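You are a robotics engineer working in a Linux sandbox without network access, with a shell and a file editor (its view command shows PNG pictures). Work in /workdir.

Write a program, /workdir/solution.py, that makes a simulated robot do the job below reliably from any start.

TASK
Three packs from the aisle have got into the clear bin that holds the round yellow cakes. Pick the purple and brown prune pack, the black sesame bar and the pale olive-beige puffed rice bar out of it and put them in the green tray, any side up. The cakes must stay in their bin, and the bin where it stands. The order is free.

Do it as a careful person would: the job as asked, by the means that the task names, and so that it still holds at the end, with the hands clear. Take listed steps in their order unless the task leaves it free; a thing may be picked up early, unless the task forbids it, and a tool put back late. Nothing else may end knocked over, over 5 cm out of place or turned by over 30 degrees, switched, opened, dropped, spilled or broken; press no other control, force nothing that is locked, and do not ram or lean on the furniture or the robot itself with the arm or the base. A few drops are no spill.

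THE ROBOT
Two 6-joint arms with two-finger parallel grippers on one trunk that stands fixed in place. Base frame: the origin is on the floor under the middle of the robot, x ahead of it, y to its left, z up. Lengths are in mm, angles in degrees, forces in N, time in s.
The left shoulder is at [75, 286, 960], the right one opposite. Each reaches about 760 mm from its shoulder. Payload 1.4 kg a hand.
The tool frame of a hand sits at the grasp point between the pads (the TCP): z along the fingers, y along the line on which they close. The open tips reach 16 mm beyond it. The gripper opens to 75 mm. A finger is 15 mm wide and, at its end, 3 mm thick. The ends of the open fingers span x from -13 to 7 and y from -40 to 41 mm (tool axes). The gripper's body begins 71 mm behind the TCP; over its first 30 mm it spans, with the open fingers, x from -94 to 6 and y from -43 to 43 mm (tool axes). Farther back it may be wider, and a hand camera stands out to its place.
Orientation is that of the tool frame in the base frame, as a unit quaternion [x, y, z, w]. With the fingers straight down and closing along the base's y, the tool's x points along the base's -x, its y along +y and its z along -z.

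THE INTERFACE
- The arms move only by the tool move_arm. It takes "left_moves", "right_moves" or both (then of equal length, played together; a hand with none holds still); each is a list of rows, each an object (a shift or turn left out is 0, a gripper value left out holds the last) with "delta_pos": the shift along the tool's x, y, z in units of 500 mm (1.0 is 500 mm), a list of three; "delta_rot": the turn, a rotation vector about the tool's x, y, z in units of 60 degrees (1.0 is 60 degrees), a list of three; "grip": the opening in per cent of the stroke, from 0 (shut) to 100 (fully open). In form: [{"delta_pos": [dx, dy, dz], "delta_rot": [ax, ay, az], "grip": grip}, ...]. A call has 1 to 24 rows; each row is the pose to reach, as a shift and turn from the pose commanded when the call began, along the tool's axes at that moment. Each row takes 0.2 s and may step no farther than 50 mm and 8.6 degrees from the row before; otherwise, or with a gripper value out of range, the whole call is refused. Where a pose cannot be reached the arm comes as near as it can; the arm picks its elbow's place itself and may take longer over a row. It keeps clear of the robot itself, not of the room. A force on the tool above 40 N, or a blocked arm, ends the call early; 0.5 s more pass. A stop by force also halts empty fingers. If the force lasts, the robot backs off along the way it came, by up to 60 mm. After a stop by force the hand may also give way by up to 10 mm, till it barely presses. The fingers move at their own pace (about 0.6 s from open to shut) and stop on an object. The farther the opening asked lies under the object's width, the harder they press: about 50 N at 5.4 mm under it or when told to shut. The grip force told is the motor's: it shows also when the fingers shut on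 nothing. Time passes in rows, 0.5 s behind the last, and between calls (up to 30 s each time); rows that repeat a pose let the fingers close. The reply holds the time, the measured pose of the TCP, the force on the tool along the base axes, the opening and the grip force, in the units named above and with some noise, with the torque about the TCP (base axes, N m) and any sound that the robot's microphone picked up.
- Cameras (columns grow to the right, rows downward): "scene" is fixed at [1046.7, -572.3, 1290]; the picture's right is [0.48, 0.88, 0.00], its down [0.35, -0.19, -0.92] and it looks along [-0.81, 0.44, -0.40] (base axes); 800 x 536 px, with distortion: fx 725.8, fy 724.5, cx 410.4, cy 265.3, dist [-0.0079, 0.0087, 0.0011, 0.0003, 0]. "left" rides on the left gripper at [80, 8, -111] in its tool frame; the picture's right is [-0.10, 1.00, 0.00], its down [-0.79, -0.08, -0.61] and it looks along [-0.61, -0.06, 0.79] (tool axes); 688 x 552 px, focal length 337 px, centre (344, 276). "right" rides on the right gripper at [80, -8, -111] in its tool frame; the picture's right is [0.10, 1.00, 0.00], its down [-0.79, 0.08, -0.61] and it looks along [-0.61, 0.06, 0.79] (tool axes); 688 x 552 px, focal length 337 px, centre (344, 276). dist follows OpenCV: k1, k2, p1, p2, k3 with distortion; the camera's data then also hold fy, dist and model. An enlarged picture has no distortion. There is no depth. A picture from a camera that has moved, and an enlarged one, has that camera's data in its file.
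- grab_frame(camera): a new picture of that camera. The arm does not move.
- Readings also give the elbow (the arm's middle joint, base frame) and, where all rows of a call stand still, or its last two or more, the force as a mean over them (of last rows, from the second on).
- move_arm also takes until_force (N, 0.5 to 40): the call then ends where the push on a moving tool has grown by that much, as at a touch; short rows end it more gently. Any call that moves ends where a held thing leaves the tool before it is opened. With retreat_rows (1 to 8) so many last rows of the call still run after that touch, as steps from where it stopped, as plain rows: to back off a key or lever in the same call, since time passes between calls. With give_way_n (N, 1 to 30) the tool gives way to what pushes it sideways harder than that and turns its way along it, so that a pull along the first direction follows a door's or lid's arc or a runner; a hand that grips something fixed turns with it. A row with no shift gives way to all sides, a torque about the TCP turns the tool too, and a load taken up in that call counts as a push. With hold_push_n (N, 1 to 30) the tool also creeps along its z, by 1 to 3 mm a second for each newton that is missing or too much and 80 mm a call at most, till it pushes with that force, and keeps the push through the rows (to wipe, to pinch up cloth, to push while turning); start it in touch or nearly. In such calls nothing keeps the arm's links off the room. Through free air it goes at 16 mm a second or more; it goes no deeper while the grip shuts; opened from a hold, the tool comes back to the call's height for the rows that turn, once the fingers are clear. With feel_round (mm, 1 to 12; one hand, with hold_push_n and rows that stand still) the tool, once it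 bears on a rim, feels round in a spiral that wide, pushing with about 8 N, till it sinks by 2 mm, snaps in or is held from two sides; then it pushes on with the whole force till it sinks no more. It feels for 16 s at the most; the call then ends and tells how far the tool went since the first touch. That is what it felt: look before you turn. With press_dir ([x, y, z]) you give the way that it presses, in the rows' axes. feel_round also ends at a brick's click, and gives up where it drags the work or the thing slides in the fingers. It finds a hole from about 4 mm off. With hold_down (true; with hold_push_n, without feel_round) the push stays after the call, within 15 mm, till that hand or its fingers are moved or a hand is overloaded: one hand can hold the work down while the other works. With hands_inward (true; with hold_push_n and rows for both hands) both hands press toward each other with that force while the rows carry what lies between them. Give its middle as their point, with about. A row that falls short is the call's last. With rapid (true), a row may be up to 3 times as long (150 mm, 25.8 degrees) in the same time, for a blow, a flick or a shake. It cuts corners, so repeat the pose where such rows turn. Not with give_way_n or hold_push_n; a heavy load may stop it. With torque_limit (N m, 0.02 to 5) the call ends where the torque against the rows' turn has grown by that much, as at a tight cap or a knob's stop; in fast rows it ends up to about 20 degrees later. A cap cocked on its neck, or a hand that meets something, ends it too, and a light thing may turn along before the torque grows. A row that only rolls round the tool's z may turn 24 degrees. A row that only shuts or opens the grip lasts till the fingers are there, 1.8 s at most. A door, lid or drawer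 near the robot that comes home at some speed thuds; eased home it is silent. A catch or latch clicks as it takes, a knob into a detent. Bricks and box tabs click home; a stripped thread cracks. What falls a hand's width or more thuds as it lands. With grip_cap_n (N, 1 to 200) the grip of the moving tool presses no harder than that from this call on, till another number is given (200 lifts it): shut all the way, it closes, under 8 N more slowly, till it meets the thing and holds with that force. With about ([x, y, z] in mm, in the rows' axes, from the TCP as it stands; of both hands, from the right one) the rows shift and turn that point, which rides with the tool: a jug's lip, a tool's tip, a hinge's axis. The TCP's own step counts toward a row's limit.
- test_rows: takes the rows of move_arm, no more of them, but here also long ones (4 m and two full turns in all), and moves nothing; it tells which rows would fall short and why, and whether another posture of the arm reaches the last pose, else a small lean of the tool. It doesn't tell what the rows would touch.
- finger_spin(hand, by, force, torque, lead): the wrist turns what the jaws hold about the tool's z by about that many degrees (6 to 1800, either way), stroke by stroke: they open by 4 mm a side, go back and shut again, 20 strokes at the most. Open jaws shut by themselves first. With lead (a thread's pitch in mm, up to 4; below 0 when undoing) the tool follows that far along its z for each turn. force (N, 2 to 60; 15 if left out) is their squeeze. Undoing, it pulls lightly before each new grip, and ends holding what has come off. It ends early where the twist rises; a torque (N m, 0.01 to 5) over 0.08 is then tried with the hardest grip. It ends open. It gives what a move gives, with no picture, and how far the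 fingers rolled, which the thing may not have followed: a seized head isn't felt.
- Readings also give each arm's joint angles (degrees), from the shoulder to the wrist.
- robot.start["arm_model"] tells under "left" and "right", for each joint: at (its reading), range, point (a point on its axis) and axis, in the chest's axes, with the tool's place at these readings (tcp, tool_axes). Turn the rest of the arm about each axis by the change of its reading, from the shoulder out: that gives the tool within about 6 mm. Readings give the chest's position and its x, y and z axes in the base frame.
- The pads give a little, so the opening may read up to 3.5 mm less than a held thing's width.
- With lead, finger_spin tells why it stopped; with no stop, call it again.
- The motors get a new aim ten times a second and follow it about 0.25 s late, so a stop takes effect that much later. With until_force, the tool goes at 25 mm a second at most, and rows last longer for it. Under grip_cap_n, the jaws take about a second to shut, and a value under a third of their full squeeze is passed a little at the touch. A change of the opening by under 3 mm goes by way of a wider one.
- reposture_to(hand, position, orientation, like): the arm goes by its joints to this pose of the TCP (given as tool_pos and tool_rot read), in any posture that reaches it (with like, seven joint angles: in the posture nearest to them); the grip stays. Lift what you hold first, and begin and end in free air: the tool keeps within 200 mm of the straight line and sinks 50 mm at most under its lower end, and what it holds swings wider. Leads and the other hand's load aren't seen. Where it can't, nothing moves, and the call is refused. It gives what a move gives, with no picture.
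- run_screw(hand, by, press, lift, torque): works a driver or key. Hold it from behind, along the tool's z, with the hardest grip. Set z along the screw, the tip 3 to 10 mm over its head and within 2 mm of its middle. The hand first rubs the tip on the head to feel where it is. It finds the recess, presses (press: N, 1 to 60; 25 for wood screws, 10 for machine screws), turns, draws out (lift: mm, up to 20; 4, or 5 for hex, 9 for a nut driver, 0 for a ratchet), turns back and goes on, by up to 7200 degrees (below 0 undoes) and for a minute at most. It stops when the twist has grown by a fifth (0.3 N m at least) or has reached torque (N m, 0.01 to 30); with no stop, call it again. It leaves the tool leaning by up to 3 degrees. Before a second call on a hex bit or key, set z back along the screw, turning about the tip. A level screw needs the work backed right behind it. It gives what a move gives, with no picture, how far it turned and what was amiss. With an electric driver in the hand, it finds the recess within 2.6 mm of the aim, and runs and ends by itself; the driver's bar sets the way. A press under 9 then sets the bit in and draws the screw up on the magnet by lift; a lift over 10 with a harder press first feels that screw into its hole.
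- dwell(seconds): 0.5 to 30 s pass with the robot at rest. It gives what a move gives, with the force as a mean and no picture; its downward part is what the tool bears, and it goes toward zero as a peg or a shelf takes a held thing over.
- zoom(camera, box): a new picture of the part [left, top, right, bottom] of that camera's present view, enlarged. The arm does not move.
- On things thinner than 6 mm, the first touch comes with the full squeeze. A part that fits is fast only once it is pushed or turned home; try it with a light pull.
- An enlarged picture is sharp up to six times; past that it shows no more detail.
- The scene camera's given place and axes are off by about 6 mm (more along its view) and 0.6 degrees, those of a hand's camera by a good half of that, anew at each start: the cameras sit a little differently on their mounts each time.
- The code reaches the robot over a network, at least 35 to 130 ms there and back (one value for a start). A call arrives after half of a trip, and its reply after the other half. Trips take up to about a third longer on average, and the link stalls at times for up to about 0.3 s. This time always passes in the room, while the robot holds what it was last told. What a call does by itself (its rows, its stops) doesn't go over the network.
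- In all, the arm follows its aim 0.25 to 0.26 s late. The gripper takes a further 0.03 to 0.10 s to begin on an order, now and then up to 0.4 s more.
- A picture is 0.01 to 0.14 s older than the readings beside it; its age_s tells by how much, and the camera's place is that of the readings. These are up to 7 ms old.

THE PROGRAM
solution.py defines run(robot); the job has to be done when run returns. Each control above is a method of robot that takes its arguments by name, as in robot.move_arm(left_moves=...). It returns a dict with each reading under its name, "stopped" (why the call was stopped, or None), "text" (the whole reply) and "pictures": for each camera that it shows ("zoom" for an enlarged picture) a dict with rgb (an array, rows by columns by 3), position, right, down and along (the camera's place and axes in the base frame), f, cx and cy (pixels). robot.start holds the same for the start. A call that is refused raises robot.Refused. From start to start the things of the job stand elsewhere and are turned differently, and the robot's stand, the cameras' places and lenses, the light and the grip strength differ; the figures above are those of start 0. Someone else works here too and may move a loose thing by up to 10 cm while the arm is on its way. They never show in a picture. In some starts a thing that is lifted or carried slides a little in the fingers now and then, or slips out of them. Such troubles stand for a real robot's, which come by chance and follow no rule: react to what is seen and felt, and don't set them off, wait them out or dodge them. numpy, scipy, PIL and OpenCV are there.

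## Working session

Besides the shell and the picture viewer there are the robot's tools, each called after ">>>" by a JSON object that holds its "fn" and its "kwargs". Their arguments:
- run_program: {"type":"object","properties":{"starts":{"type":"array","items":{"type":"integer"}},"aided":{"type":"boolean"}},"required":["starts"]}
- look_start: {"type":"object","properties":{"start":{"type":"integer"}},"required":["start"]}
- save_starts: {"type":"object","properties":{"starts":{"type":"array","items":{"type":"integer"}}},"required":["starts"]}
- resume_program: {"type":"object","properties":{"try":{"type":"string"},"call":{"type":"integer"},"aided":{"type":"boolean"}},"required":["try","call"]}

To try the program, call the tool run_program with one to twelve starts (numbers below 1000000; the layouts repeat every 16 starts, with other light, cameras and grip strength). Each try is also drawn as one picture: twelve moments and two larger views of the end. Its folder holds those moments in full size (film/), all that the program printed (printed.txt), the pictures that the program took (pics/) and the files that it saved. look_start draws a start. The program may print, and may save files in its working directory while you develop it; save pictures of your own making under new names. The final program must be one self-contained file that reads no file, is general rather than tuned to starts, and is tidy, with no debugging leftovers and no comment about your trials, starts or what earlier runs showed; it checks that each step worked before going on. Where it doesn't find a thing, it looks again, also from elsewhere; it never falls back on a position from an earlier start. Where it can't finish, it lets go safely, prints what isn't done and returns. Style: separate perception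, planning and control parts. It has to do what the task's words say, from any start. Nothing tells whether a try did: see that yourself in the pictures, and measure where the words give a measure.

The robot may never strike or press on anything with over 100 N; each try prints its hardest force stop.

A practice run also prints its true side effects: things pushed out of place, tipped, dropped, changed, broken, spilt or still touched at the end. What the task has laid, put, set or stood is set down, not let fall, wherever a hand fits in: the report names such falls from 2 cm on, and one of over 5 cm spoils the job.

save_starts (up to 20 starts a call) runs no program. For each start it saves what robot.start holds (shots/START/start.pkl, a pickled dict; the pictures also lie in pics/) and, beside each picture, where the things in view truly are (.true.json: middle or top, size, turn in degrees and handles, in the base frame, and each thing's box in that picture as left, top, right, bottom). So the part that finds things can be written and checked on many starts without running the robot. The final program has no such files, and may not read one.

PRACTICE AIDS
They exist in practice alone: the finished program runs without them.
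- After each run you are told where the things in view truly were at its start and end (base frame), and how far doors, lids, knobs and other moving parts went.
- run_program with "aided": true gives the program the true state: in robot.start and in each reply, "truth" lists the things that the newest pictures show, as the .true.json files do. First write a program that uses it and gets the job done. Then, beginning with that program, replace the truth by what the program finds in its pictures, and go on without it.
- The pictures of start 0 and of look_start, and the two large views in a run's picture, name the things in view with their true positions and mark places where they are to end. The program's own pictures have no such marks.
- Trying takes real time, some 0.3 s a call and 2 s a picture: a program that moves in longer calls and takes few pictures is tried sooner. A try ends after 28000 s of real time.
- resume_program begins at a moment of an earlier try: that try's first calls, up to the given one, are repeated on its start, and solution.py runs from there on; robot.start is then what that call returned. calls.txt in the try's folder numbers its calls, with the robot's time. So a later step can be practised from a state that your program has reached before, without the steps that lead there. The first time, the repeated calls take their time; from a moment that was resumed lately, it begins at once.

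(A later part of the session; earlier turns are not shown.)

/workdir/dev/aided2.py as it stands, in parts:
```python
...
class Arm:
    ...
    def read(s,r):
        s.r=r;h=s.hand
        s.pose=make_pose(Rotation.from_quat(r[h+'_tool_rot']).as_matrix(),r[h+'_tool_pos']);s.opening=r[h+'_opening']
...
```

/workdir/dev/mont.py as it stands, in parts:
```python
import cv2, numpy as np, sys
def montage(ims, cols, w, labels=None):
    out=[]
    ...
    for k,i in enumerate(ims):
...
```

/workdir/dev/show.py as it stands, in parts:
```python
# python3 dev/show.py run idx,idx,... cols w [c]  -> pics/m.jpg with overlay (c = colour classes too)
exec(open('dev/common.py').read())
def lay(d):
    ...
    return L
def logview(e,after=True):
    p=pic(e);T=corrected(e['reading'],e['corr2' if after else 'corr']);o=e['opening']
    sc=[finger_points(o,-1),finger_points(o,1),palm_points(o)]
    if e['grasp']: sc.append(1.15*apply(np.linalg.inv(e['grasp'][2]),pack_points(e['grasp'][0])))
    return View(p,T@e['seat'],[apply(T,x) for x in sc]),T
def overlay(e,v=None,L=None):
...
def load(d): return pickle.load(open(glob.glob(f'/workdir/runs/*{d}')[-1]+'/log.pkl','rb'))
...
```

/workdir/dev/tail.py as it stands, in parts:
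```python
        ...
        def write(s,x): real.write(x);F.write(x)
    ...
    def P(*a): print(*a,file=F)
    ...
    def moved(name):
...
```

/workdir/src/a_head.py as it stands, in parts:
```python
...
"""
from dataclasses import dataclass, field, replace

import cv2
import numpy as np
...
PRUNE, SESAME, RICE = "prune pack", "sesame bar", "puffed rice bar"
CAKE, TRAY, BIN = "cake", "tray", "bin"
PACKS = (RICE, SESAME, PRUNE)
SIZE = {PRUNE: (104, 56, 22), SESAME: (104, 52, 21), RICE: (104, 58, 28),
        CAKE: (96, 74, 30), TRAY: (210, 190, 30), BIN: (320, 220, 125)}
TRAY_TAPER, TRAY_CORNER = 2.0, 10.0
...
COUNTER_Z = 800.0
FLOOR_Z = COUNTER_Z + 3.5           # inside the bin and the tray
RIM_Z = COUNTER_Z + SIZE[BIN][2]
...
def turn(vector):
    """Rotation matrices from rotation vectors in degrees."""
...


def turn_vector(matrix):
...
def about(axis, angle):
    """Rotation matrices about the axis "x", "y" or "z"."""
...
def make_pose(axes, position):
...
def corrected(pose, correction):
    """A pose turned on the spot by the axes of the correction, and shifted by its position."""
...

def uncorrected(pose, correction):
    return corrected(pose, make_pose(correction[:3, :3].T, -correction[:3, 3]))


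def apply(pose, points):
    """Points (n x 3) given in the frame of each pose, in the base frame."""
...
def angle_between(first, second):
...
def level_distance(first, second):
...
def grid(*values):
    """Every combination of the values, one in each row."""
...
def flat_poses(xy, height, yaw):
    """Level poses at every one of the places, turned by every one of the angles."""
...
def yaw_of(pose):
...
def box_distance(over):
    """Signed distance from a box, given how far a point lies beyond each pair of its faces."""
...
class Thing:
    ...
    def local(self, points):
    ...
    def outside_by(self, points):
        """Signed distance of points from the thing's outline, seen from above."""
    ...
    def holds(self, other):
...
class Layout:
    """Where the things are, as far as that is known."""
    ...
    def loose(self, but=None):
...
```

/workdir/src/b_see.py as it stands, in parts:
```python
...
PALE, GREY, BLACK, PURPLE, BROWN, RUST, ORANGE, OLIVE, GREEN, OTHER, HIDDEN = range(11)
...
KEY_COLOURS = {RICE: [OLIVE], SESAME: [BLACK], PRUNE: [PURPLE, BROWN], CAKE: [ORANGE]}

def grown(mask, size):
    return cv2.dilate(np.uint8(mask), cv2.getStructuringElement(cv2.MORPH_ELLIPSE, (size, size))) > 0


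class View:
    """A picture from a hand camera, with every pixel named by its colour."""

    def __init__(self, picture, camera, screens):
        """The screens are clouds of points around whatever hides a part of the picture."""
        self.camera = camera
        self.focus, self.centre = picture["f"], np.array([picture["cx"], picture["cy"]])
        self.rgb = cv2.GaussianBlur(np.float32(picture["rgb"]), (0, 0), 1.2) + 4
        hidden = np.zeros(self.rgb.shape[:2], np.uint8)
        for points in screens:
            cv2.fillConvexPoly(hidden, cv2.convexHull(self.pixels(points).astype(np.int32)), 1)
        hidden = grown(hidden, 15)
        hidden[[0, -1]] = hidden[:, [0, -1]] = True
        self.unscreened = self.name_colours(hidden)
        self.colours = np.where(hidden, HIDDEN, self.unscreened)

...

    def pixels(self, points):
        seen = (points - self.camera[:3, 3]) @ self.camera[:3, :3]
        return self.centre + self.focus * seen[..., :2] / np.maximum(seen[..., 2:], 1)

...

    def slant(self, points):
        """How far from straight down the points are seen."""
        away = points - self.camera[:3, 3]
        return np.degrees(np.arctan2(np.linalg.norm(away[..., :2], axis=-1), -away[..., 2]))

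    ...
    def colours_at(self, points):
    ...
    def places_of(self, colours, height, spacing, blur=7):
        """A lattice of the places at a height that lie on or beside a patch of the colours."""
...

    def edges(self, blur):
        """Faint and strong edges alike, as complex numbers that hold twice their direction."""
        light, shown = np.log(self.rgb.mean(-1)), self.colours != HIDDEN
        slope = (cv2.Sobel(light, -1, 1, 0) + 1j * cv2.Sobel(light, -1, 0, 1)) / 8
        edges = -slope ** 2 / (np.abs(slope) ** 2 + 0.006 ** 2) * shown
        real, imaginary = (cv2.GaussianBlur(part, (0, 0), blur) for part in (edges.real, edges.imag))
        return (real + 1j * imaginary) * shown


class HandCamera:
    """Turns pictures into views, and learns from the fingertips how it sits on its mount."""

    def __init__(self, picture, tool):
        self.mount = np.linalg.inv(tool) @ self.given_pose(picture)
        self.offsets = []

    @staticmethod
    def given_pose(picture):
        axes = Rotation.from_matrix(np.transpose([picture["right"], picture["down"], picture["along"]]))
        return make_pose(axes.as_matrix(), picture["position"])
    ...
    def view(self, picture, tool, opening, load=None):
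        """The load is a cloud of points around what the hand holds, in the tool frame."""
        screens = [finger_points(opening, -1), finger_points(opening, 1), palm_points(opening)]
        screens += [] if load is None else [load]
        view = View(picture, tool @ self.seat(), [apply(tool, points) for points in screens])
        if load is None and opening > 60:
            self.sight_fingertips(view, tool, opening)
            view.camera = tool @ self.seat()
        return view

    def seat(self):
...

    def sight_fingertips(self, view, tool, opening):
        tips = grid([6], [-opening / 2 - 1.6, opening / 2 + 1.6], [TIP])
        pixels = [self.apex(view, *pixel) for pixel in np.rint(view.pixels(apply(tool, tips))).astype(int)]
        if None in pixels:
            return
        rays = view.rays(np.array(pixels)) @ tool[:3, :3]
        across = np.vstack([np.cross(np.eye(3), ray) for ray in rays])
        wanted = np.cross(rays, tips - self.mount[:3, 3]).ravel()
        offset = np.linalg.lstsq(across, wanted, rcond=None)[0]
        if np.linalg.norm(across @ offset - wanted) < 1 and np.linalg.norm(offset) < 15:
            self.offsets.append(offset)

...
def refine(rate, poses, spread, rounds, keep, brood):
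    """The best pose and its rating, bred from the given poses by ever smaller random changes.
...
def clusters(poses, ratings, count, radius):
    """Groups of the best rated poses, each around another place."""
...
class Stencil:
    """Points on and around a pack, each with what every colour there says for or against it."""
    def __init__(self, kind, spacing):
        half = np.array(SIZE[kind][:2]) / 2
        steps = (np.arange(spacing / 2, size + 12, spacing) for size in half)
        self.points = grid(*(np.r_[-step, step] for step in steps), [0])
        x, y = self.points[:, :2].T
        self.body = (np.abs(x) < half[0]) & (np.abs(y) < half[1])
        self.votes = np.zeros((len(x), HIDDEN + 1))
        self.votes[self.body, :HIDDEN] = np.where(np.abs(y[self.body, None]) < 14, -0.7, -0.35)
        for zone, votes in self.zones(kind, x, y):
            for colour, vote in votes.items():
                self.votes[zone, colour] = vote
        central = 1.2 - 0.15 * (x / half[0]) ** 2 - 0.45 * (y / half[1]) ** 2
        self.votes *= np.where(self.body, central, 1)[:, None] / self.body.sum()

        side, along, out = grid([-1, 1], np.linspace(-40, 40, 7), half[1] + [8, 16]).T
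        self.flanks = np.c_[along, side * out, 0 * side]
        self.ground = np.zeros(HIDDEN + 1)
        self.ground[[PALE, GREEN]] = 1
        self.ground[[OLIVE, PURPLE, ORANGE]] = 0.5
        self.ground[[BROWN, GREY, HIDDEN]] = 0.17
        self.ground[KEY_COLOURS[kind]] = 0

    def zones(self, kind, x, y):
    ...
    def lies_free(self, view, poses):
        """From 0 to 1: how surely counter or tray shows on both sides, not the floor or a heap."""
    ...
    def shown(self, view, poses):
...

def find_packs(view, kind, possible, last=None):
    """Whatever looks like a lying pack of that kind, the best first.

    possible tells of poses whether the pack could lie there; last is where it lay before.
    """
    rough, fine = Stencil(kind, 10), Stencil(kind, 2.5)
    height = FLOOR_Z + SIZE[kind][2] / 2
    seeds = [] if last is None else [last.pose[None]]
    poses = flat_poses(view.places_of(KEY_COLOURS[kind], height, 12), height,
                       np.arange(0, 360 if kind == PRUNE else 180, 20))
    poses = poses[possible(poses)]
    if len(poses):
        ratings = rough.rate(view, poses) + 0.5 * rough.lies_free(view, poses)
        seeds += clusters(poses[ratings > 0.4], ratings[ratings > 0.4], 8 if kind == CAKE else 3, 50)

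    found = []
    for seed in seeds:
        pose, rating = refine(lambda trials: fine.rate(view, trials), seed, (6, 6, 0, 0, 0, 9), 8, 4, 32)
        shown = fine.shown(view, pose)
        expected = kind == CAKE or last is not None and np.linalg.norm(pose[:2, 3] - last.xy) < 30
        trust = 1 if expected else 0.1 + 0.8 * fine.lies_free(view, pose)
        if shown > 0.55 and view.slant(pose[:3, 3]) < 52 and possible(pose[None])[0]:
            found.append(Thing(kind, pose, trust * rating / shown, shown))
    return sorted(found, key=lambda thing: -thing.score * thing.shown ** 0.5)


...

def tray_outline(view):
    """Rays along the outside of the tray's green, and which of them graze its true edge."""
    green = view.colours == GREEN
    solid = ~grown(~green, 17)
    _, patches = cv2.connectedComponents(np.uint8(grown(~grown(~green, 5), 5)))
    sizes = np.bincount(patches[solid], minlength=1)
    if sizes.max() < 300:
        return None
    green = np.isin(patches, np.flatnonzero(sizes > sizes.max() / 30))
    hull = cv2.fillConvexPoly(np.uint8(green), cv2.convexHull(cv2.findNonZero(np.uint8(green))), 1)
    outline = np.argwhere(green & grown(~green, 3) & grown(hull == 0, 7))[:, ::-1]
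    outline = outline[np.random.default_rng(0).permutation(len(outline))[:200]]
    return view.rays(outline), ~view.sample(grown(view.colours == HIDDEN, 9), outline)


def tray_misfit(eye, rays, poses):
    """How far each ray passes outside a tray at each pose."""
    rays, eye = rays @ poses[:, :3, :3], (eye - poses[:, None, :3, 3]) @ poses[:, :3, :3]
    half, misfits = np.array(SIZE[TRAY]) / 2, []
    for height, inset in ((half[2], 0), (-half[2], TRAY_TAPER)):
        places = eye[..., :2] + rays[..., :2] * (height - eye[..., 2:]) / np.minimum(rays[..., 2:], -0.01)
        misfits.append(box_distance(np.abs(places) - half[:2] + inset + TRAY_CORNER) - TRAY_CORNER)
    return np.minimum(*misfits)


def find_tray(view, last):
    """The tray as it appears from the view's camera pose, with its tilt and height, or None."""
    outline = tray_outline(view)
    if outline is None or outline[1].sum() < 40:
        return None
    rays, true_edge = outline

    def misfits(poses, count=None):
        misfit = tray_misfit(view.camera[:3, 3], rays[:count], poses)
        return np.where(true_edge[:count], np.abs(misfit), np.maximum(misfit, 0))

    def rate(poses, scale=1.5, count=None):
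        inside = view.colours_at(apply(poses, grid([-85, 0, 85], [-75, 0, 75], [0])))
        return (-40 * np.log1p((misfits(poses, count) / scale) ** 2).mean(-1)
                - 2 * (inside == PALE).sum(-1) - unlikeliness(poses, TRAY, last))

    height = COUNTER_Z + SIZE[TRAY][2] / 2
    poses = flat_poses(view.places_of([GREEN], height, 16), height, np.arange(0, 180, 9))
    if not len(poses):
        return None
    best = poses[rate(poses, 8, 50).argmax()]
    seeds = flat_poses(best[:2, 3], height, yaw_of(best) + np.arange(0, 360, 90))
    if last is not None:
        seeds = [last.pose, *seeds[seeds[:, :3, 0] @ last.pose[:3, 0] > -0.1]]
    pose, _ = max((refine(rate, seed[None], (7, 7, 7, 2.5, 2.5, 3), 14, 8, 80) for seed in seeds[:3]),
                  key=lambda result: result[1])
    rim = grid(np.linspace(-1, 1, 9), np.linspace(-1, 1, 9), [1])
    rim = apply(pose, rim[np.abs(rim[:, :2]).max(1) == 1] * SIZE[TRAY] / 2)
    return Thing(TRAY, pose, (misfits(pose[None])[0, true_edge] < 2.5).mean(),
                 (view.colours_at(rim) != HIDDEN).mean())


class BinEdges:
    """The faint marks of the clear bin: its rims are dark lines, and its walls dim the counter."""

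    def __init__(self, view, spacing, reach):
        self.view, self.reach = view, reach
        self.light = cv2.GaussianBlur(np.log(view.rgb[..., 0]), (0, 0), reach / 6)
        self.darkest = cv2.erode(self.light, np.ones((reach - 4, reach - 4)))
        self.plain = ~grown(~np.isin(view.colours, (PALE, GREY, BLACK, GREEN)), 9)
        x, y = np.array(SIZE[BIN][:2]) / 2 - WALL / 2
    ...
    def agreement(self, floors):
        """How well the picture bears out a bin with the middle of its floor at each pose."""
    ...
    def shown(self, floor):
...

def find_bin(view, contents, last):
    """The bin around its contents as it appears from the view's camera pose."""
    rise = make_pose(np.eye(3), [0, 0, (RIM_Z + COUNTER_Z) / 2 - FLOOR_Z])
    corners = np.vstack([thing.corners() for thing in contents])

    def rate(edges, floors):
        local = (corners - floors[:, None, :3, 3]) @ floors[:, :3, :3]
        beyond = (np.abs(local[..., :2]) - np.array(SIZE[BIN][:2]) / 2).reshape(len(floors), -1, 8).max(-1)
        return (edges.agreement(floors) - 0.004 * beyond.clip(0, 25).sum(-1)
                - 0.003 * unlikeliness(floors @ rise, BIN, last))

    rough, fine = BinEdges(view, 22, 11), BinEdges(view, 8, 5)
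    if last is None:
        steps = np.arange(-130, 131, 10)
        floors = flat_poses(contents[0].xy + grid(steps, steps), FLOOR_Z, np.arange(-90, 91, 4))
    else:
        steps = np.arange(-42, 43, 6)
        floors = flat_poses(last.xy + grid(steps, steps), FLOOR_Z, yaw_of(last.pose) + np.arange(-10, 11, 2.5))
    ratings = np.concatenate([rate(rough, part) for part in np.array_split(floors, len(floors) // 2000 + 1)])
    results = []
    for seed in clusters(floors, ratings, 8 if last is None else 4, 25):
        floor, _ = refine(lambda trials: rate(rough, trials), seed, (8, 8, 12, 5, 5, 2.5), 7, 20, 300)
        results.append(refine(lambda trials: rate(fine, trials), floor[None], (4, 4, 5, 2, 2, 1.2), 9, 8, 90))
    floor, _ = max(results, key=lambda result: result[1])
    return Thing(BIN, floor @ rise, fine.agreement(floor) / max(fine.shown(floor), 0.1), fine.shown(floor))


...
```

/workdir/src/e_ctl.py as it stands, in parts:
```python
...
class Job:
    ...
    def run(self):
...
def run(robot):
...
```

View /workdir/pics/m.jpg

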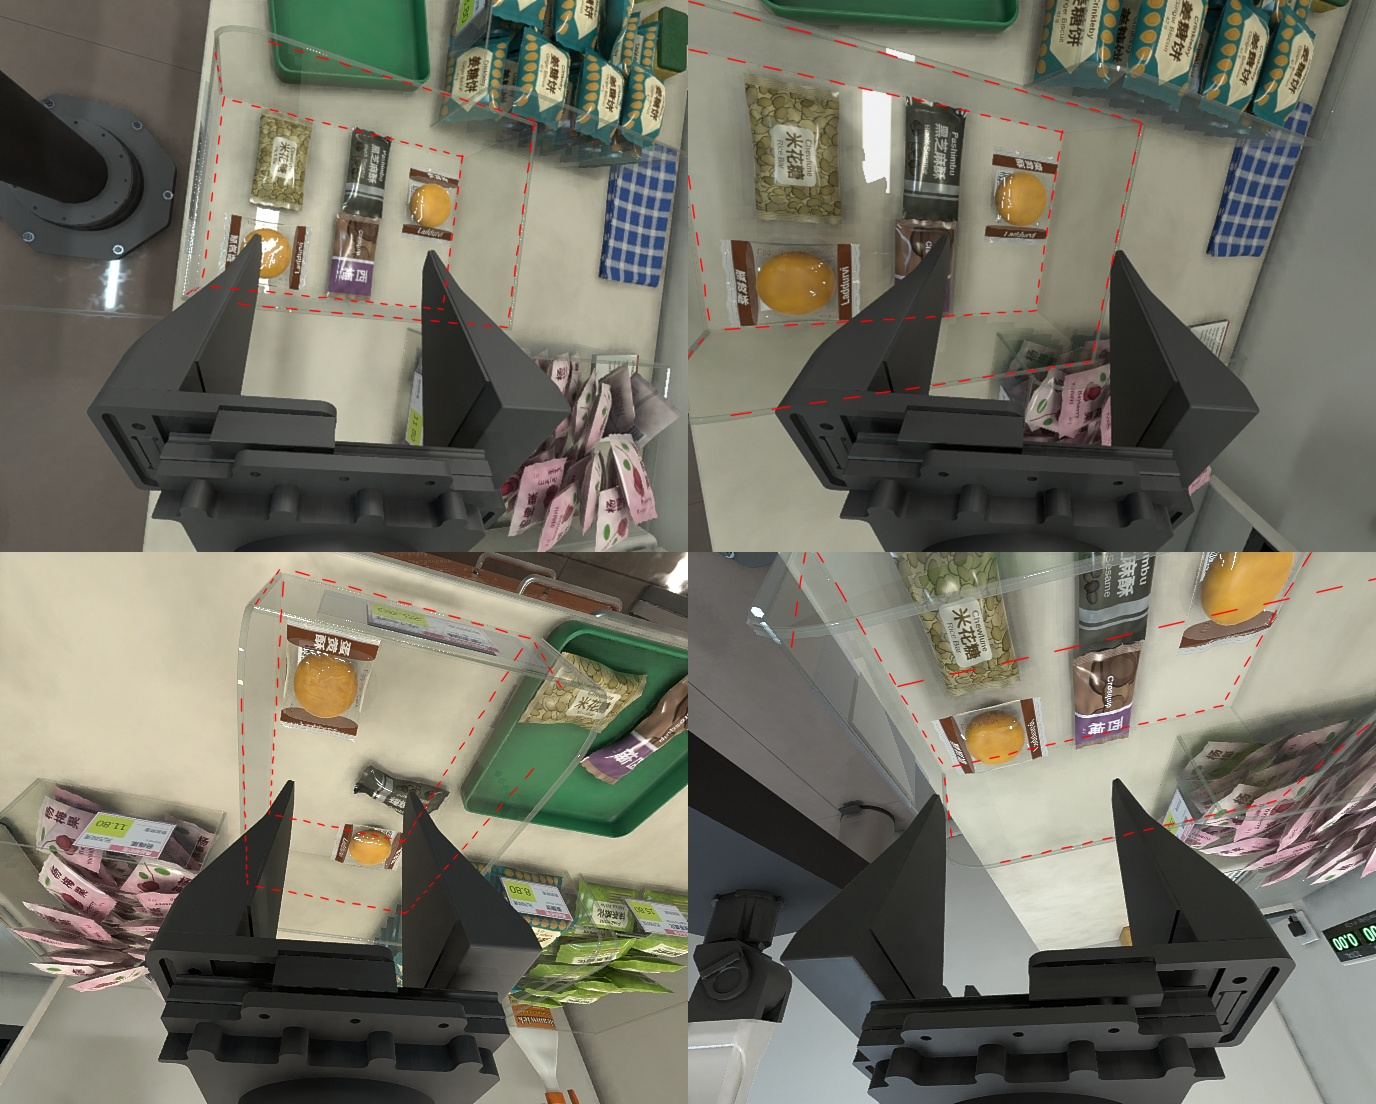

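```bash
cd /workdir && export OMP_NUM_THREADS=1 OPENBLAS_NUM_THREADS=1 && cp -r src dev/src_v1 && python3 - <<'E'
s=open('src/b_see.py').read()
def sub(a,b):
    global s
    assert s.count(a)==1,(a,s.count(a));s=s.replace(a,b)
def cut(a,b,new):
    global s
    i=s.index(a);j=s.index(b,i) if b else len(s);s=s[:i]+new+s[j:]

sub('''    def __init__(self, picture, camera, screens):
        """The screens are clouds of points around whatever hides a part of the picture."""
        self.camera = camera
''','''    def __init__(self, picture, tool, seat, screens):
        """The screens are clouds of points, in the tool frame, around whatever hides a part of it."""
        self.tool, self.camera = tool, tool @ seat
''')
sub("cv2.convexHull(self.pixels(points).astype(np.int32)), 1)","cv2.convexHull(np.int32(self.pixels(apply(tool, points)))), 1)")
sub('''    def pixels(self, points):''','''    def move(self, motion):
        self.tool, self.camera = motion @ self.tool, motion @ self.camera

    def pixels(self, points):''')
sub('''    def slant(self, points):''','''    def meet(self, rays, poses, height):
        """Where rays from the camera meet a level in the frame of each pose, given in that frame."""
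        rays, eye = rays @ poses[:, :3, :3], (self.camera[:3, 3] - poses[:, None, :3, 3]) @ poses[:, :3, :3]
        return eye[..., :2] + rays[..., :2] * (height - eye[..., 2:]) / np.minimum(rays[..., 2:], -0.01)

    def slant(self, points):''')
cut('''
    def edges(self, blur):''','''

class HandCamera''','')
sub("View(picture, tool @ self.seat(), [apply(tool, points) for points in screens])","View(picture, tool, self.seat(), screens)")
sub("self.sight_fingertips(view, tool, opening)","self.sight_fingertips(view, opening)")
sub("def sight_fingertips(self, view, tool, opening):","def sight_fingertips(self, view, opening):")
sub("view.pixels(apply(tool, tips))","view.pixels(apply(view.tool, tips))")
sub("view.rays(np.array(pixels)) @ tool[:3, :3]","view.rays(np.array(pixels)) @ view.tool[:3, :3]")

sub('''        for zone, votes in self.zones(kind, x, y):''','''        waist = self.body & (np.abs(y) > 8), {PALE: -0.1, GREEN: -0.1}       # a gripped pack stays narrow
        for zone, votes in [waist, *self.zones(kind, x, y)]:''')
cut('def find_packs(','def tray_outline','''def find_packs(view, kind, possible=None, last=None):
    """Whatever looks like a lying pack of that kind, the best first.

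    possible tells of poses whether the pack could lie there; last is where it lay before.
    """
    rough, fine = Stencil(kind, 10), Stencil(kind, 2.5)
    height = FLOOR_Z + SIZE[kind][2] / 2
    seeds = [] if last is None else [last.pose[None]]
    poses = flat_poses(view.places_of(KEY_COLOURS[kind], height, 12), height,
                       np.arange(0, 360 if kind == PRUNE else 180, 20))
    poses = poses[possible(poses)] if possible and len(poses) else poses
    if len(poses):
        ratings = rough.rate(view, poses)
        seeds += clusters(poses[ratings > 0.1], ratings[ratings > 0.1], 8 if kind == CAKE else 3, 50)

    found = []
    for seed in seeds:
        pose, rating = refine(lambda trials: fine.rate(view, trials), seed, (6, 6, 0, 0, 0, 9), 8, 4, 32)
        if view.slant(pose[:3, 3]) < 52:
            found.append(Thing(kind, pose, rating, fine.shown(view, pose)))
    return sorted(found, key=lambda thing: -thing.score)


def find_cakes(view):
    cakes = []
    for cake in find_packs(view, CAKE):
        if cake.shown > 0.55 and cake.score > 0.42 * cake.shown and not any(other.holds(cake) for other in cakes):
            cakes.append(cake)
    return cakes


def unlikeliness(poses, kind, last):
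    """Squared deviations of poses of the bin or the tray from standing level where it last stood."""
    tilt = np.degrees(np.linalg.norm(poses[:, 2, :2], axis=1))
    total = (tilt / TILT_ERROR) ** 2 + ((poses[:, 2, 3] - COUNTER_Z - SIZE[kind][2] / 2) / HEIGHT_ERROR) ** 2
    if last is not None:
        twist = (yaw_of(poses) - yaw_of(last.pose) + 180) % 360 - 180
        change = (level_distance(poses, last.pose) / 20) ** 2 + (twist / 5) ** 2
        total += 3 * np.log1p(change / 3)
    return total


def skewed(view, poses, pivot, count):
    """Poses tilted and raised at random in such a way that the pivot keeps its place in the picture."""
    errors = np.random.default_rng(0).normal(size=(count, 6)) * [TILT_ERROR, TILT_ERROR, 2, 3, 3, HEIGHT_ERROR]
    swing, toward_eye = turn(errors[:, :3]), view.camera[:3, 3] - pivot
    shift = errors[:, 3:] * [1, 1, 0] + errors[:, 5:] * toward_eye / toward_eye[2]
    return make_pose(swing, pivot + shift - swing @ pivot) @ poses[np.arange(count) % len(poses)]


def best_of(poses, rate, count):
    ratings = np.concatenate([rate(part) for part in np.array_split(poses, len(poses) // 2000 + 1)])
    return poses[np.argsort(-ratings)[:count]]


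''')
sub('''

def grown(''','''TILT_ERROR, HEIGHT_ERROR = 4.0, 14.0      # how far a hand usually is from its readings


def grown(''')
cut('def tray_misfit','class BinEdges','''def find_tray(view, last):
    """The tray as it appears from the view's camera pose, with its tilt and height, or None."""
    height, half = COUNTER_Z + SIZE[TRAY][2] / 2, np.array(SIZE[TRAY]) / 2
    outline, places = tray_outline(view), view.places_of([GREEN], height, 16, blur=15)
    if outline is None or outline[1].sum() < 40 or not len(places):
        return None
    rays, true_edge = outline

    def misfits(poses, count=None):
        outside = np.min([box_distance(np.abs(view.meet(rays[:count], poses, level)) - half[:2] + inset + TRAY_CORNER)
                          for level, inset in ((half[2], 0), (-half[2], TRAY_TAPER))], 0) - TRAY_CORNER
        return np.where(true_edge[:count], np.abs(outside), np.maximum(outside, 0))

    def rate(poses, scale=1.5, count=None):
        inside = view.colours_at(apply(poses, grid([-90, 0, 90], [-80, 0, 80], [0])))
        return (-40 * np.log1p((misfits(poses, count) / scale) ** 2).mean(-1)
                - 2 * (inside == PALE).sum(-1) - unlikeliness(poses, TRAY, last))

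    seeds = best_of(flat_poses(places, height, np.arange(-90, 90, 9) + (yaw_of(last.pose) if last else 0)),
                    lambda poses: rate(poses, 8, 50), 12)
    seeds = skewed(view, np.array([*seeds, *([last.pose] if last else [])]), np.r_[np.median(places, 0), height], 3000)
    seeds = best_of(seeds, lambda poses: rate(poses, 4, 80), 200)
    lengthwise = np.abs(seeds[:, :3, 0] @ seeds[0, :3, 0]) > 0.7
    pose, _ = max((refine(rate, seeds[group], (5, 5, 7, 2.5, 2.5, 2), 16, 10, 100)
                   for group in (lengthwise, ~lengthwise) if group.any()), key=lambda result: result[1])
    rim = grid(np.linspace(-1, 1, 9), np.linspace(-1, 1, 9), [1])
    rim = apply(pose, rim[np.abs(rim[:, :2]).max(1) == 1] * half)
    return Thing(TRAY, pose, (misfits(pose[None])[0, true_edge] < 2.5).mean(),
                 (view.colours_at(rim) != HIDDEN).mean())


''')
cut('def find_bin(',None,'''def find_bin(view, contents, layout, level):
    """The bin as it appears from the view's camera pose: around its contents, and beside them as before.

    Unless it is asked for level, it is found with its tilt and height.
    """
    last, half = layout.holders.get(BIN), np.array(SIZE[BIN]) / 2
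    rise = make_pose(np.eye(3), [0, 0, COUNTER_Z + half[2] - FLOOR_Z])
    rays = np.reshape([thing.corners() for thing in contents], (-1, 3)) - view.camera[:3, 3]
    known = [(index, last.local(old.pose[:3, 3])[:2]) for index, new in enumerate(contents) for old in layout.loose()
             if last and old.kind == new.kind and level_distance(old.pose, new.pose) < 70]

    def rate(floors, edges=None):
        places = view.meet(rays, floors, 12).reshape(len(floors), len(contents), 4, 2)
        beyond = (np.abs(places) - half[:2]).max((2, 3)).clip(0, 25).sum(1)
        astray = sum(np.log1p((np.linalg.norm(places[:, index].mean(1) - xy, axis=1).clip(0, 20) / 3) ** 2)
                     for index, xy in known)
        return ((edges.agreement(floors) if edges else 0) - 0.003 * beyond - 0.02 * astray
                - 0.005 * unlikeliness(floors @ rise, BIN, last))

    rough, fine = BinEdges(view, 18, 8), BinEdges(view, 8, 5)
    if last is None:
        steps = np.arange(-130, 131, 10)
        floors = flat_poses(contents[0].xy + grid(steps, steps), FLOOR_Z, np.arange(-90, 91, 4))
    else:
        steps = np.arange(-65, 66, 5) if known else np.arange(-36, 37, 3)
        floors = flat_poses(last.xy + grid(steps, steps), FLOOR_Z, yaw_of(last.pose) + np.arange(-6, 7, 2))
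    floors = best_of(best_of(floors, rate, 5000), lambda trials: rate(trials, rough), 30 if known else 300)
    if not level:
        pivot = np.mean([thing.pose[:3, 3] for thing in contents] or floors[:, :3, 3], 0)
        floors = best_of(skewed(view, floors, pivot, 10000 if known else 40000), lambda trials: rate(trials, rough), 2000)
    spread = (4, 4, 0, 0, 0, 1.2) if level else (4, 4, 5, 2, 2, 1.2)
    floor, _ = refine(lambda trials: rate(trials, fine), floors, spread, 12, 20, 60 if level else 240)
    return Thing(BIN, floor @ rise, fine.agreement(floor) / max(fine.shown(floor), 0.1), fine.shown(floor))


def levelled(thing):
    """The bin or the tray stood upright on the counter where it was seen."""
    foot = apply(thing.pose, thing.half[None] * [0, 0, -1])[0]
    return replace(thing, pose=flat_poses(foot[:2], COUNTER_Z + thing.half[2], yaw_of(thing.pose))[0])


class Tracker:
    """Keeps the layout up to date from one view to the next.

    A hand is not quite where it reads, and by how much changes with the arm's posture.  So each
    view is first moved till the bin or the tray in it stands where it is known to stand.
    """

    def __init__(self):
        self.layout = Layout()

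    def update(self, view, reading, holder, held):
        """Take in a view of one holder, made at a reading of the tool's pose with a pack held or None."""
        sighted = self.sight_tray(view, reading) if holder == TRAY else self.sight_bin(view, reading)
        if sighted:
            for kind in PACKS:
                if kind != held:
                    self.sight_pack(view, kind, self.layout.holders[holder])
        return sighted

    def anchor(self, view, reading, seen):
        """Line the view up with a seen holder.  If that takes too large a shift, the holder was moved."""
        last = self.layout.holders.get(seen.kind)
        motion = (last or levelled(seen)).pose @ np.linalg.inv(seen.pose)
        tool = motion @ view.tool
        twist = turn_vector(tool[:3, :3] @ reading[:3, :3].T)[2]
        if last is None or level_distance(tool, reading) > 42 or abs(twist) > 12:
            swing = about("z", -twist)
            motion = make_pose(swing, (reading[:3, 3] - swing @ tool[:3, 3]) * [1, 1, 0]) @ motion
            self.move_holder(replace(seen, pose=motion @ seen.pose))
        view.move(motion)

    def move_holder(self, holder):
        last = self.layout.holders.get(holder.kind, holder)
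        for thing in filter(last.holds, self.layout.loose()):
            thing.pose = holder.pose @ np.linalg.inv(last.pose) @ thing.pose
        self.layout.holders[holder.kind] = holder

    def sight_tray(self, view, reading):
        layout, last = self.layout, self.layout.holders.get(TRAY)
        seen = find_tray(view, last)
        if seen is None or seen.score < 0.85 or seen.shown < (0.2 if last else 0.5):
            return False
        self.anchor(view, reading, seen)
        if last is None:
            places = view.places_of([OTHER], COUNTER_Z, 15, blur=21)
            places = np.c_[places, np.full(len(places), COUNTER_Z)]
            layout.goods = places[np.abs(layout.holders[TRAY].outside_by(places) - 125) < 125]
        if BIN in layout.holders and seen.shown > 0.4 and view.camera[2, 3] > RIM_Z + 130:
            seen = find_bin(view, self.contents(view), layout, level=True)
            if seen.score > 0.5 and seen.shown > 0.12:
                self.move_holder(seen)
        return True

    def sight_bin(self, view, reading):
        layout, contents = self.layout, self.contents(view)
        if not contents:
            return False
        seen = find_bin(view, contents, layout, level=False) if view.camera[2, 3] > RIM_Z + 130 else None
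        if seen is None or seen.score < 0.5 or seen.shown < 0.4:
            if BIN not in layout.holders:
                return False
            seen = find_bin(view, contents, layout, level=True)
        self.anchor(view, reading, seen)
        cakes = [cake for cake in find_cakes(view) if layout.holders[BIN].holds(cake)]
        hidden = [old for old in layout.cakes if Stencil(CAKE, 10).shown(view, old.pose) < 0.85]
        layout.cakes = hidden + [cake for cake in cakes if not any(old.holds(cake) for old in hidden)]
        return True

    def contents(self, view):
        """The cakes and the packs that plainly show in the bin; while that is unknown, the cakes tell it."""
        cakes, last = find_cakes(view), self.layout.holders.get(BIN)
        if last is None and not cakes:
            return []

        def near(kind, poses):
            places = poses[:, :3, 3]
            inside = last.outside_by(places) < 10 if last else cakes[0].outside_by(places) < 230
            return inside & (Stencil(kind, 10).lies_free(view, poses) > 0.55)

        packs = [pack for kind in PACKS for pack in find_packs(view, kind, partial(near, kind))[:1]]
        return [thing for thing in cakes + packs if thing.score > 0.35 and thing.shown > (0.85 if last else 0.7)]

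    def sight_pack(self, view, kind, holder):
        """Find a pack in the viewed holder or, if it is missing, on the open counter."""
        layout, last, stencil = self.layout, self.layout.packs.get(kind), Stencil(kind, 10)
        if last and any(other.holds(last) for other in layout.holders.values() if other is not holder):
            return
        if last and (stencil.shown(view, last.pose) < 0.7 or view.slant(last.pose[:3, 3]) > 48):
            return

        def inside(poses):
            return holder.outside_by(poses[..., :3, 3]) < (20 if holder.kind == TRAY else -15)

        def on_counter(poses):
            return self.between_holders(poses[..., :3, 3]) & (stencil.lies_free(view, poses) > 0.95)

        def credit(pack):
            if last and level_distance(pack.pose, last.pose) < 30:
                return pack.score + 0.1
            if inside(pack.pose):
                return pack.score * (1 if holder.kind == TRAY else 0.5 + 0.5 * stencil.lies_free(view, pack.pose))
            return 0.7 * pack.score * (pack.shown > 0.85 and on_counter(pack.pose))

        for possible in (inside, on_counter):
            pack = max(find_packs(view, kind, possible, last), key=credit, default=None)
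            if pack and credit(pack) > 0.22:
                layout.packs[kind] = pack
                return
        layout.packs.pop(kind, None)

    def between_holders(self, places):
        """Whether places lie on the stretch of counter that the bin and the tray take up."""
        corners = np.vstack([holder.corners()[:, :2] for holder in self.layout.holders.values()])
        faces = ConvexHull(corners).equations
        return (places[..., :2] @ faces[:, :2].T + faces[:, 2]).max(-1) < 80
''')
open('src/b_see.py','w').write(s)

s=open('src/a_head.py').read()
sub("from dataclasses import dataclass, field, replace\n","from dataclasses import dataclass, field, replace\nfrom functools import partial\n")
sub('''def uncorrected(''','''def correction_from(pose, wanted):
    return make_pose(wanted[:3, :3] @ pose[:3, :3].T, wanted[:3, 3] - pose[:3, 3])


def uncorrected(''')
open('src/a_head.py','w').write(s)
s=open('dev/show.py').read()
sub("View(p,T@e['seat'],[apply(T,x) for x in sc]),T","View(p,T,e['seat'],sc),T")
sub("1.15*apply","apply")
sub("def logview(e,after=True):\n    p=pic(e);T=corrected(e['reading'],e['corr2' if after else 'corr'])","def logview(e,after=True,corr=None):\n    p=pic(e);T=corrected(e['reading'],e['corr2' if after else 'corr'] if corr is None else corr)")
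open('dev/show.py','w').write(s)
E
cat > dev/replay.py <<'E'
# python3 dev/replay.py run[,run...] [v] : replays the tracker over the logged looks; overlays in /tmp/rp/<run>/<i>.jpg
__name__='x';exec(open('dev/show.py').read());__name__='__main__'
import os
from multiprocessing import Pool
np.set_printoptions(formatter={'float':lambda x:f'{x:.0f}'})
def work(d):
    LOG,st=load(d);tr=Tracker();L=tr.layout;corr={};prev={};held=None;out=[];TH={};os.makedirs(f'/tmp/rp/{d}',exist_ok=True);stats=[];cpu=0
    for i,e in enumerate(LOG):
        h=e['cam'];r=e['reading']
        if h not in prev or prev['last']!=h or level_distance(prev[h],r)>150 or angle_between(prev[h],r)>50: corr[h]=np.eye(4)
        prev[h]=r;prev['last']=h
        now=e['grasp'] and e['grasp'][0]
        if now: L.packs.pop(now,None)
        B=lay(e['before'])
        if held and not now and held in B.packs and B.holders[TRAY].holds(B.packs[held]):
            a,b=B.holders[TRAY].pose,L.holders[TRAY].pose
            if a[:3,0]@b[:3,0]<0:a=a@make_pose(about('z',180),[0,0,0])
            L.packs[held]=Thing(held,b@np.linalg.inv(a)@B.packs[held].pose)
        held=now
        v,T=logview(e,corr=corr[h]);t0=time.time()
        holder=e['holder'] or min(L.holders.values(),key=lambda n:n.outside_by(T[:3,3]+T[:3,2]*[1,1,0]*min(T[2,3]-820,80))).kind
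        low=T[2,3]<848
        if low:
            ok=True
            for k in PACKS:
                if k in L.packs and level_distance(L.packs[k].pose,T)<40: tr.sight_pack(v,k,L.holders[holder])
        else: ok=tr.update(v,r,holder,held)
        corr[h]=c=correction_from(r,v.tool);cpu+=time.time()-t0
        cv2.imwrite(f'/tmp/rp/{d}/{i}.jpg',overlay(e,v,L))
        TT=[t for t in map(thing,e.get('truth') or []) if t];TH.update({t.kind:t for t in TT});s=[];bad=not ok
        if holder in L.holders and holder in TH:
            a,b=L.holders[holder].pose,TH[holder].pose
            if a[:3,0]@b[:3,0]<0:b=b@make_pose(about('z',180),[0,0,0])
            M=a@np.linalg.inv(b)
            for k in PACKS+((BIN,) if holder==TRAY else ()):
                t=L.packs.get(k) or L.holders.get(k)
                if k==held or k not in TH:continue
                if t is None:
                    if TH[holder].holds(TH[k]):s.append(f'{k[:3]} MISSING');bad=True
                    continue
                if k!=BIN and not TH[holder].holds(TH[k]) and level_distance(t.pose,TH[k].pose)<60:continue
                m=M@TH[k].pose;er=t.xy-m[:2,3];ey=(yaw_of(t.pose)-yaw_of(m)+90)%180-90
                if k==BIN:
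                    q=np.array([[-100,110,0.]]);er=(apply(t.pose,q)-apply(m,q))[0,:2]
                s.append(f'{k[:3]} {t.score:.2f}/{t.shown:.2f} E{er}{ey:.0f}');stats.append((k,holder,np.linalg.norm(er),abs(ey)))
                bad|=np.linalg.norm(er)>(18 if k==BIN else 12) or abs(ey)>15
        if bad or len(sys.argv)>2: out.append(f"{d} {i} {h[0]} {holder} z{v.tool[2,3]:.0f} {'H' if held else ''} {'' if ok else 'UNSIGHTED'} corr{c[:3,3]}{turn_vector(c[:3,:3])} "+' | '.join(s))
    return out+[f'{d} cpu {cpu:.0f}'],stats
with Pool(2) as P: R=P.map(work,sys.argv[1].split(','),1)
for o,_ in R: print('\n'.join(o))
S=[x for _,s in R for x in s]
for k in PACKS+(BIN,):
    for h in(BIN,TRAY):
        a=np.array([x[2:] for x in S if x[:2]==(k,h)])
        if len(a):print(k,h,len(a),'mm',np.percentile(a[:,0],[50,90,98]),'deg',np.percentile(a[:,1],[50,90,98]))
E
cat > dev/rpshow.py <<'E'
import sys,cv2;sys.path.insert(0,'dev')
from mont import montage
fs=[f'/tmp/rp/{x.split(":")[0]}/{i}.jpg' for x in sys.argv[3:] for i in x.split(':')[1].split(',')]
cv2.imwrite('pics/m.jpg',montage([cv2.imread(f) for f in fs],int(sys.argv[1]),int(sys.argv[2]),[f[8:-4] for f in fs]))
E
python3 dev/replay.py 010_start6 v
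```

```text
010_start6 0 l tray z1055   corr[-0 0 -7][3 -1 0] 
010_start6 1 r bin z1082   corr[0 0 21][-1 -5 0] puf 0.80/1.00 E[0 3]-1 | ses 0.71/1.00 E[0 -1]-0 | pru 0.68/1.00 E[2 2]-3
010_start6 2 l bin z1058   corr[9 -1 -2][3 -0 -3] puf 0.80/1.00 E[0 3]-1 | ses 0.61/0.98 E[-2 -1]-0 | pru 0.68/1.00 E[2 2]-3
010_start6 3 r bin z1034   corr[2 1 35][2 -8 1] puf 0.82/1.00 E[0 1]-1 | ses 0.74/1.00 E[0 0]-0 | pru 0.68/1.00 E[2 2]-3
010_start6 4 r bin z996   corr[-8 2 5][1 -3 1] puf 0.76/0.94 E[-2 -0]0 | ses 0.73/1.00 E[-1 -2]-2 | pru 0.75/1.00 E[1 3]-1
010_start6 5 r bin z1023   corr[-4 4 23][1 -7 1] puf 0.83/1.00 E[-2 -1]1 | ses 0.75/1.00 E[0 -3]-1 | pru 0.74/0.95 E[3 2]-1
010_start6 6 r bin z917   corr[-5 1 13][2 -6 1] puf 0.74/0.90 E[-1 0]-1 | ses 0.75/1.00 E[0 -0]-1 | pru 0.64/0.86 E[1 2]0
010_start6 7 r bin z900   corr[5 9 13][2 -6 2] puf 0.69/0.88 E[-3 1]2 | ses 0.68/1.00 E[-7 8]2 | pru 0.64/0.86 E[1 2]0
010_start6 8 r bin z896   corr[-7 3 13][2 -6 1] puf 0.66/0.82 E[-1 1]-2 | ses 0.73/1.00 E[3 -0]-0 | pru 0.42/0.68 E[3 0]0
010_start6 9 r bin z902   corr[-8 0 13][2 -6 1] puf 0.79/0.95 E[-1 1]-2 | ses 0.72/1.00 E[2 -2]-0 | pru 0.51/0.77 E[2 2]-1
010_start6 10 r bin z874   corr[-8 -1 13][2 -6 1] puf 0.78/0.92 E[-0 1]-1 | ses 0.74/1.00 E[3 0]2 | pru 0.51/0.77 E[2 2]-1
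010_start6 11 r bin z872   corr[-8 2 13][2 -6 1] puf 0.75/0.90 E[1 1]-0 | ses 0.69/1.00 E[4 0]1 | pru 0.51/0.77 E[2 2]-1
010_start6 12 r bin z864   corr[-8 2 13][2 -6 1] puf 0.78/0.92 E[1 2]0 | ses 0.70/1.00 E[3 -2]-1 | pru 0.51/0.77 E[2 2]-1
010_start6 13 r bin z833   corr[-8 2 13][2 -6 1] puf 0.78/0.92 E[1 2]0 | ses 0.77/1.00 E[-1 4]-2 | pru 0.51/0.77 E[2 2]-1
010_start6 14 r tray z1006 H  corr[-0 32 14][-1 -0 4] bin 0.76/0.23 E[-2 -2]-0
010_start6 15 r tray z1008 H  corr[-7 19 9][3 -2 4] bin 0.79/0.31 E[0 -2]0
010_start6 16 r tray z916 H  corr[-7 22 6][3 -2 5] bin 0.79/0.24 E[2 1]0
010_start6 17 r tray z877 H  corr[-7 21 6][3 -2 5] bin 0.79/0.24 E[2 1]0
010_start6 18 r tray z877 H  corr[-7 20 6][3 -2 5] bin 0.79/0.24 E[2 1]0
010_start6 19 r tray z995   corr[-1 32 10][3 -2 3] ses 0.63/1.00 E[1 -0]-0 | bin 0.71/0.31 E[0 -2]1
010_start6 20 l tray z993   corr[34 24 -11][-1 1 -3] ses 0.63/1.00 E[1 -0]-0 | bin 0.62/0.35 E[-10 -2]3
010_start6 21 l tray z896   corr[14 16 -1][2 -1 -2] ses 0.62/1.00 E[-1 -2]-2 | bin 0.62/0.35 E[-10 -2]3
010_start6 22 l tray z1004   corr[13 16 0][2 -1 -2] ses 0.53/0.81 E[-1 1]-2 | bin 0.57/0.43 E[-1 -2]0
010_start6 23 l tray z919   corr[10 14 3][3 -2 -1] ses 0.63/1.00 E[-1 -0]-1 | bin 0.57/0.43 E[-1 -2]0
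010_start6 24 l tray z873   corr[9 9 1][5 -3 1] ses 0.62/1.00 E[-2 -6]5 | bin 0.57/0.43 E[-1 -2]0
010_start6 25 l tray z831   corr[9 9 1][5 -3 1] ses 0.61/1.00 E[-3 -9]3 | bin 0.57/0.43 E[-1 -2]0
010_start6 26 l tray z987 H  corr[13 9 -1][5 -1 0] bin 0.57/0.43 E[-1 -3]0
010_start6 27 l tray z915 H  corr[17 14 -1][4 -0 -0] bin 0.57/0.43 E[-1 -3]0
010_start6 28 l tray z871 H  corr[10 14 1][3 -2 -1] bin 0.57/0.43 E[-1 -3]0
010_start6 29 l tray z1000   corr[10 9 2][3 -1 -1] ses 0.51/0.93 E[0 -2]-0 | bin 0.57/0.31 E[1 1]-1
010_start6 30 r bin z996   corr[-0 -0 0][-0 0 0] puf 0.65/1.00 E[1 0]-4 | pru 0.62/1.00 E[-26 5]-4
010_start6 31 r bin z990   corr[-33 -12 0][-0 0 -0] puf 0.78/1.00 E[-0 -2]-4 | pru 0.74/0.98 E[-13 -5]-5
010_start6 32 l bin z1005   corr[0 -0 2][0 -3 0] puf 0.72/1.00 E[-0 -1]3 | pru 0.74/1.00 E[3 -1]1
010_start6 33 l bin z913   corr[-0 -5 2][0 -3 -1] puf 0.65/1.00 E[-2 -2]3 | pru 0.74/1.00 E[3 -1]1
010_start6 34 l bin z871   corr[-0 -6 2][0 -3 -1] puf 0.50/1.00 E[-1 -3]0 | pru 0.74/1.00 E[3 -1]1
010_start6 35 l bin z826   corr[-0 -6 2][0 -3 -1] puf 0.50/1.00 E[-1 -3]0 | pru 0.74/1.00 E[3 -1]1
010_start6 36 l tray z1004 H  corr[14 21 2][1 -0 -1] ses 0.51/0.93 E[0 -2]-0 | bin 0.63/0.25 E[1 -3]-0
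010_start6 37 l tray z916 H  corr[10 14 7][2 -2 -2] ses 0.51/0.93 E[0 -2]-0 | bin 0.63/0.25 E[1 -3]-0
010_start6 38 l tray z859 H  corr[14 13 -1][2 0 -2] ses 0.51/0.93 E[0 -2]-0 | bin 0.63/0.25 E[1 -3]-0
010_start6 39 l tray z993   corr[12 14 3][2 -1 -1] puf 0.66/1.00 E[0 -6]-0 | ses 0.50/1.00 E[1 -3]-2 | bin 0.63/0.25 E[1 -3]-0
010_start6 40 r bin z1022   corr[21 21 19][3 -2 2] pru 0.70/1.00 E[2 4]-1
010_start6 41 r bin z924   corr[4 21 19][3 -2 3] pru 0.72/1.00 E[4 9]-1
010_start6 42 r bin z917   corr[4 17 19][3 -2 2] pru 0.71/1.00 E[4 6]-1
010_start6 43 r bin z887   corr[4 18 19][3 -2 2] pru 0.70/1.00 E[5 5]-0
010_start6 44 r bin z852   corr[-11 37 19][3 -2 2] pru 0.68/1.00 E[-9 27]-1
010_start6 45 r tray z1017 H  corr[1 28 16][2 -2 2] puf 0.61/0.80 E[4 -5]-5 | ses 0.50/1.00 E[1 -3]-2 | bin 0.63/0.25 E[1 -3]-0
010_start6 46 r tray z933 H  corr[-3 28 12][3 -2 3] puf 0.61/0.80 E[4 -5]-5 | ses 0.50/1.00 E[1 -3]-2 | bin 0.63/0.25 E[1 -3]-0
010_start6 47 r tray z883 H  corr[0 14 13][3 -1 3] puf 0.61/0.80 E[4 -5]-5 | ses 0.50/1.00 E[1 -3]-2 | bin 0.63/0.25 E[1 -3]-0
010_start6 48 r tray z994   corr[6 20 18][3 -1 3] puf 0.77/1.00 E[4 -0]1 | ses 0.50/1.00 E[2 -3]-1 | pru 0.69/1.00 E[3 3]-4 | bin 0.63/0.25 E[-2 -2]-0
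010_start6 49 r bin z1069   corr[8 13 14][1 -5 3] 
010_start6 50 l tray z1060   corr[14 16 -0][2 -1 -1] puf 0.78/1.00 E[1 1]0 | ses 0.55/1.00 E[2 -0]-2 | pru 0.69/1.00 E[3 3]-4 | bin 0.77/0.40 E[2 -0]-0
010_start6 cpu 29
puffed rice bar bin 19 mm [2 3 3] deg [1 3 4]
puffed rice bar tray 6 mm [6 6 6] deg [3 5 5]
sesame bar bin 13 mm [3 4 9] deg [1 2 2]
sesame bar tray 17 mm [2 5 9] deg [2 3 4]
prune pack bin 24 mm [3 13 27] deg [1 3 5]
prune pack tray 2 mm [4 4 4] deg [4 4 4]
bin tray 25 mm [3 4 10] deg [0 1 3]
```

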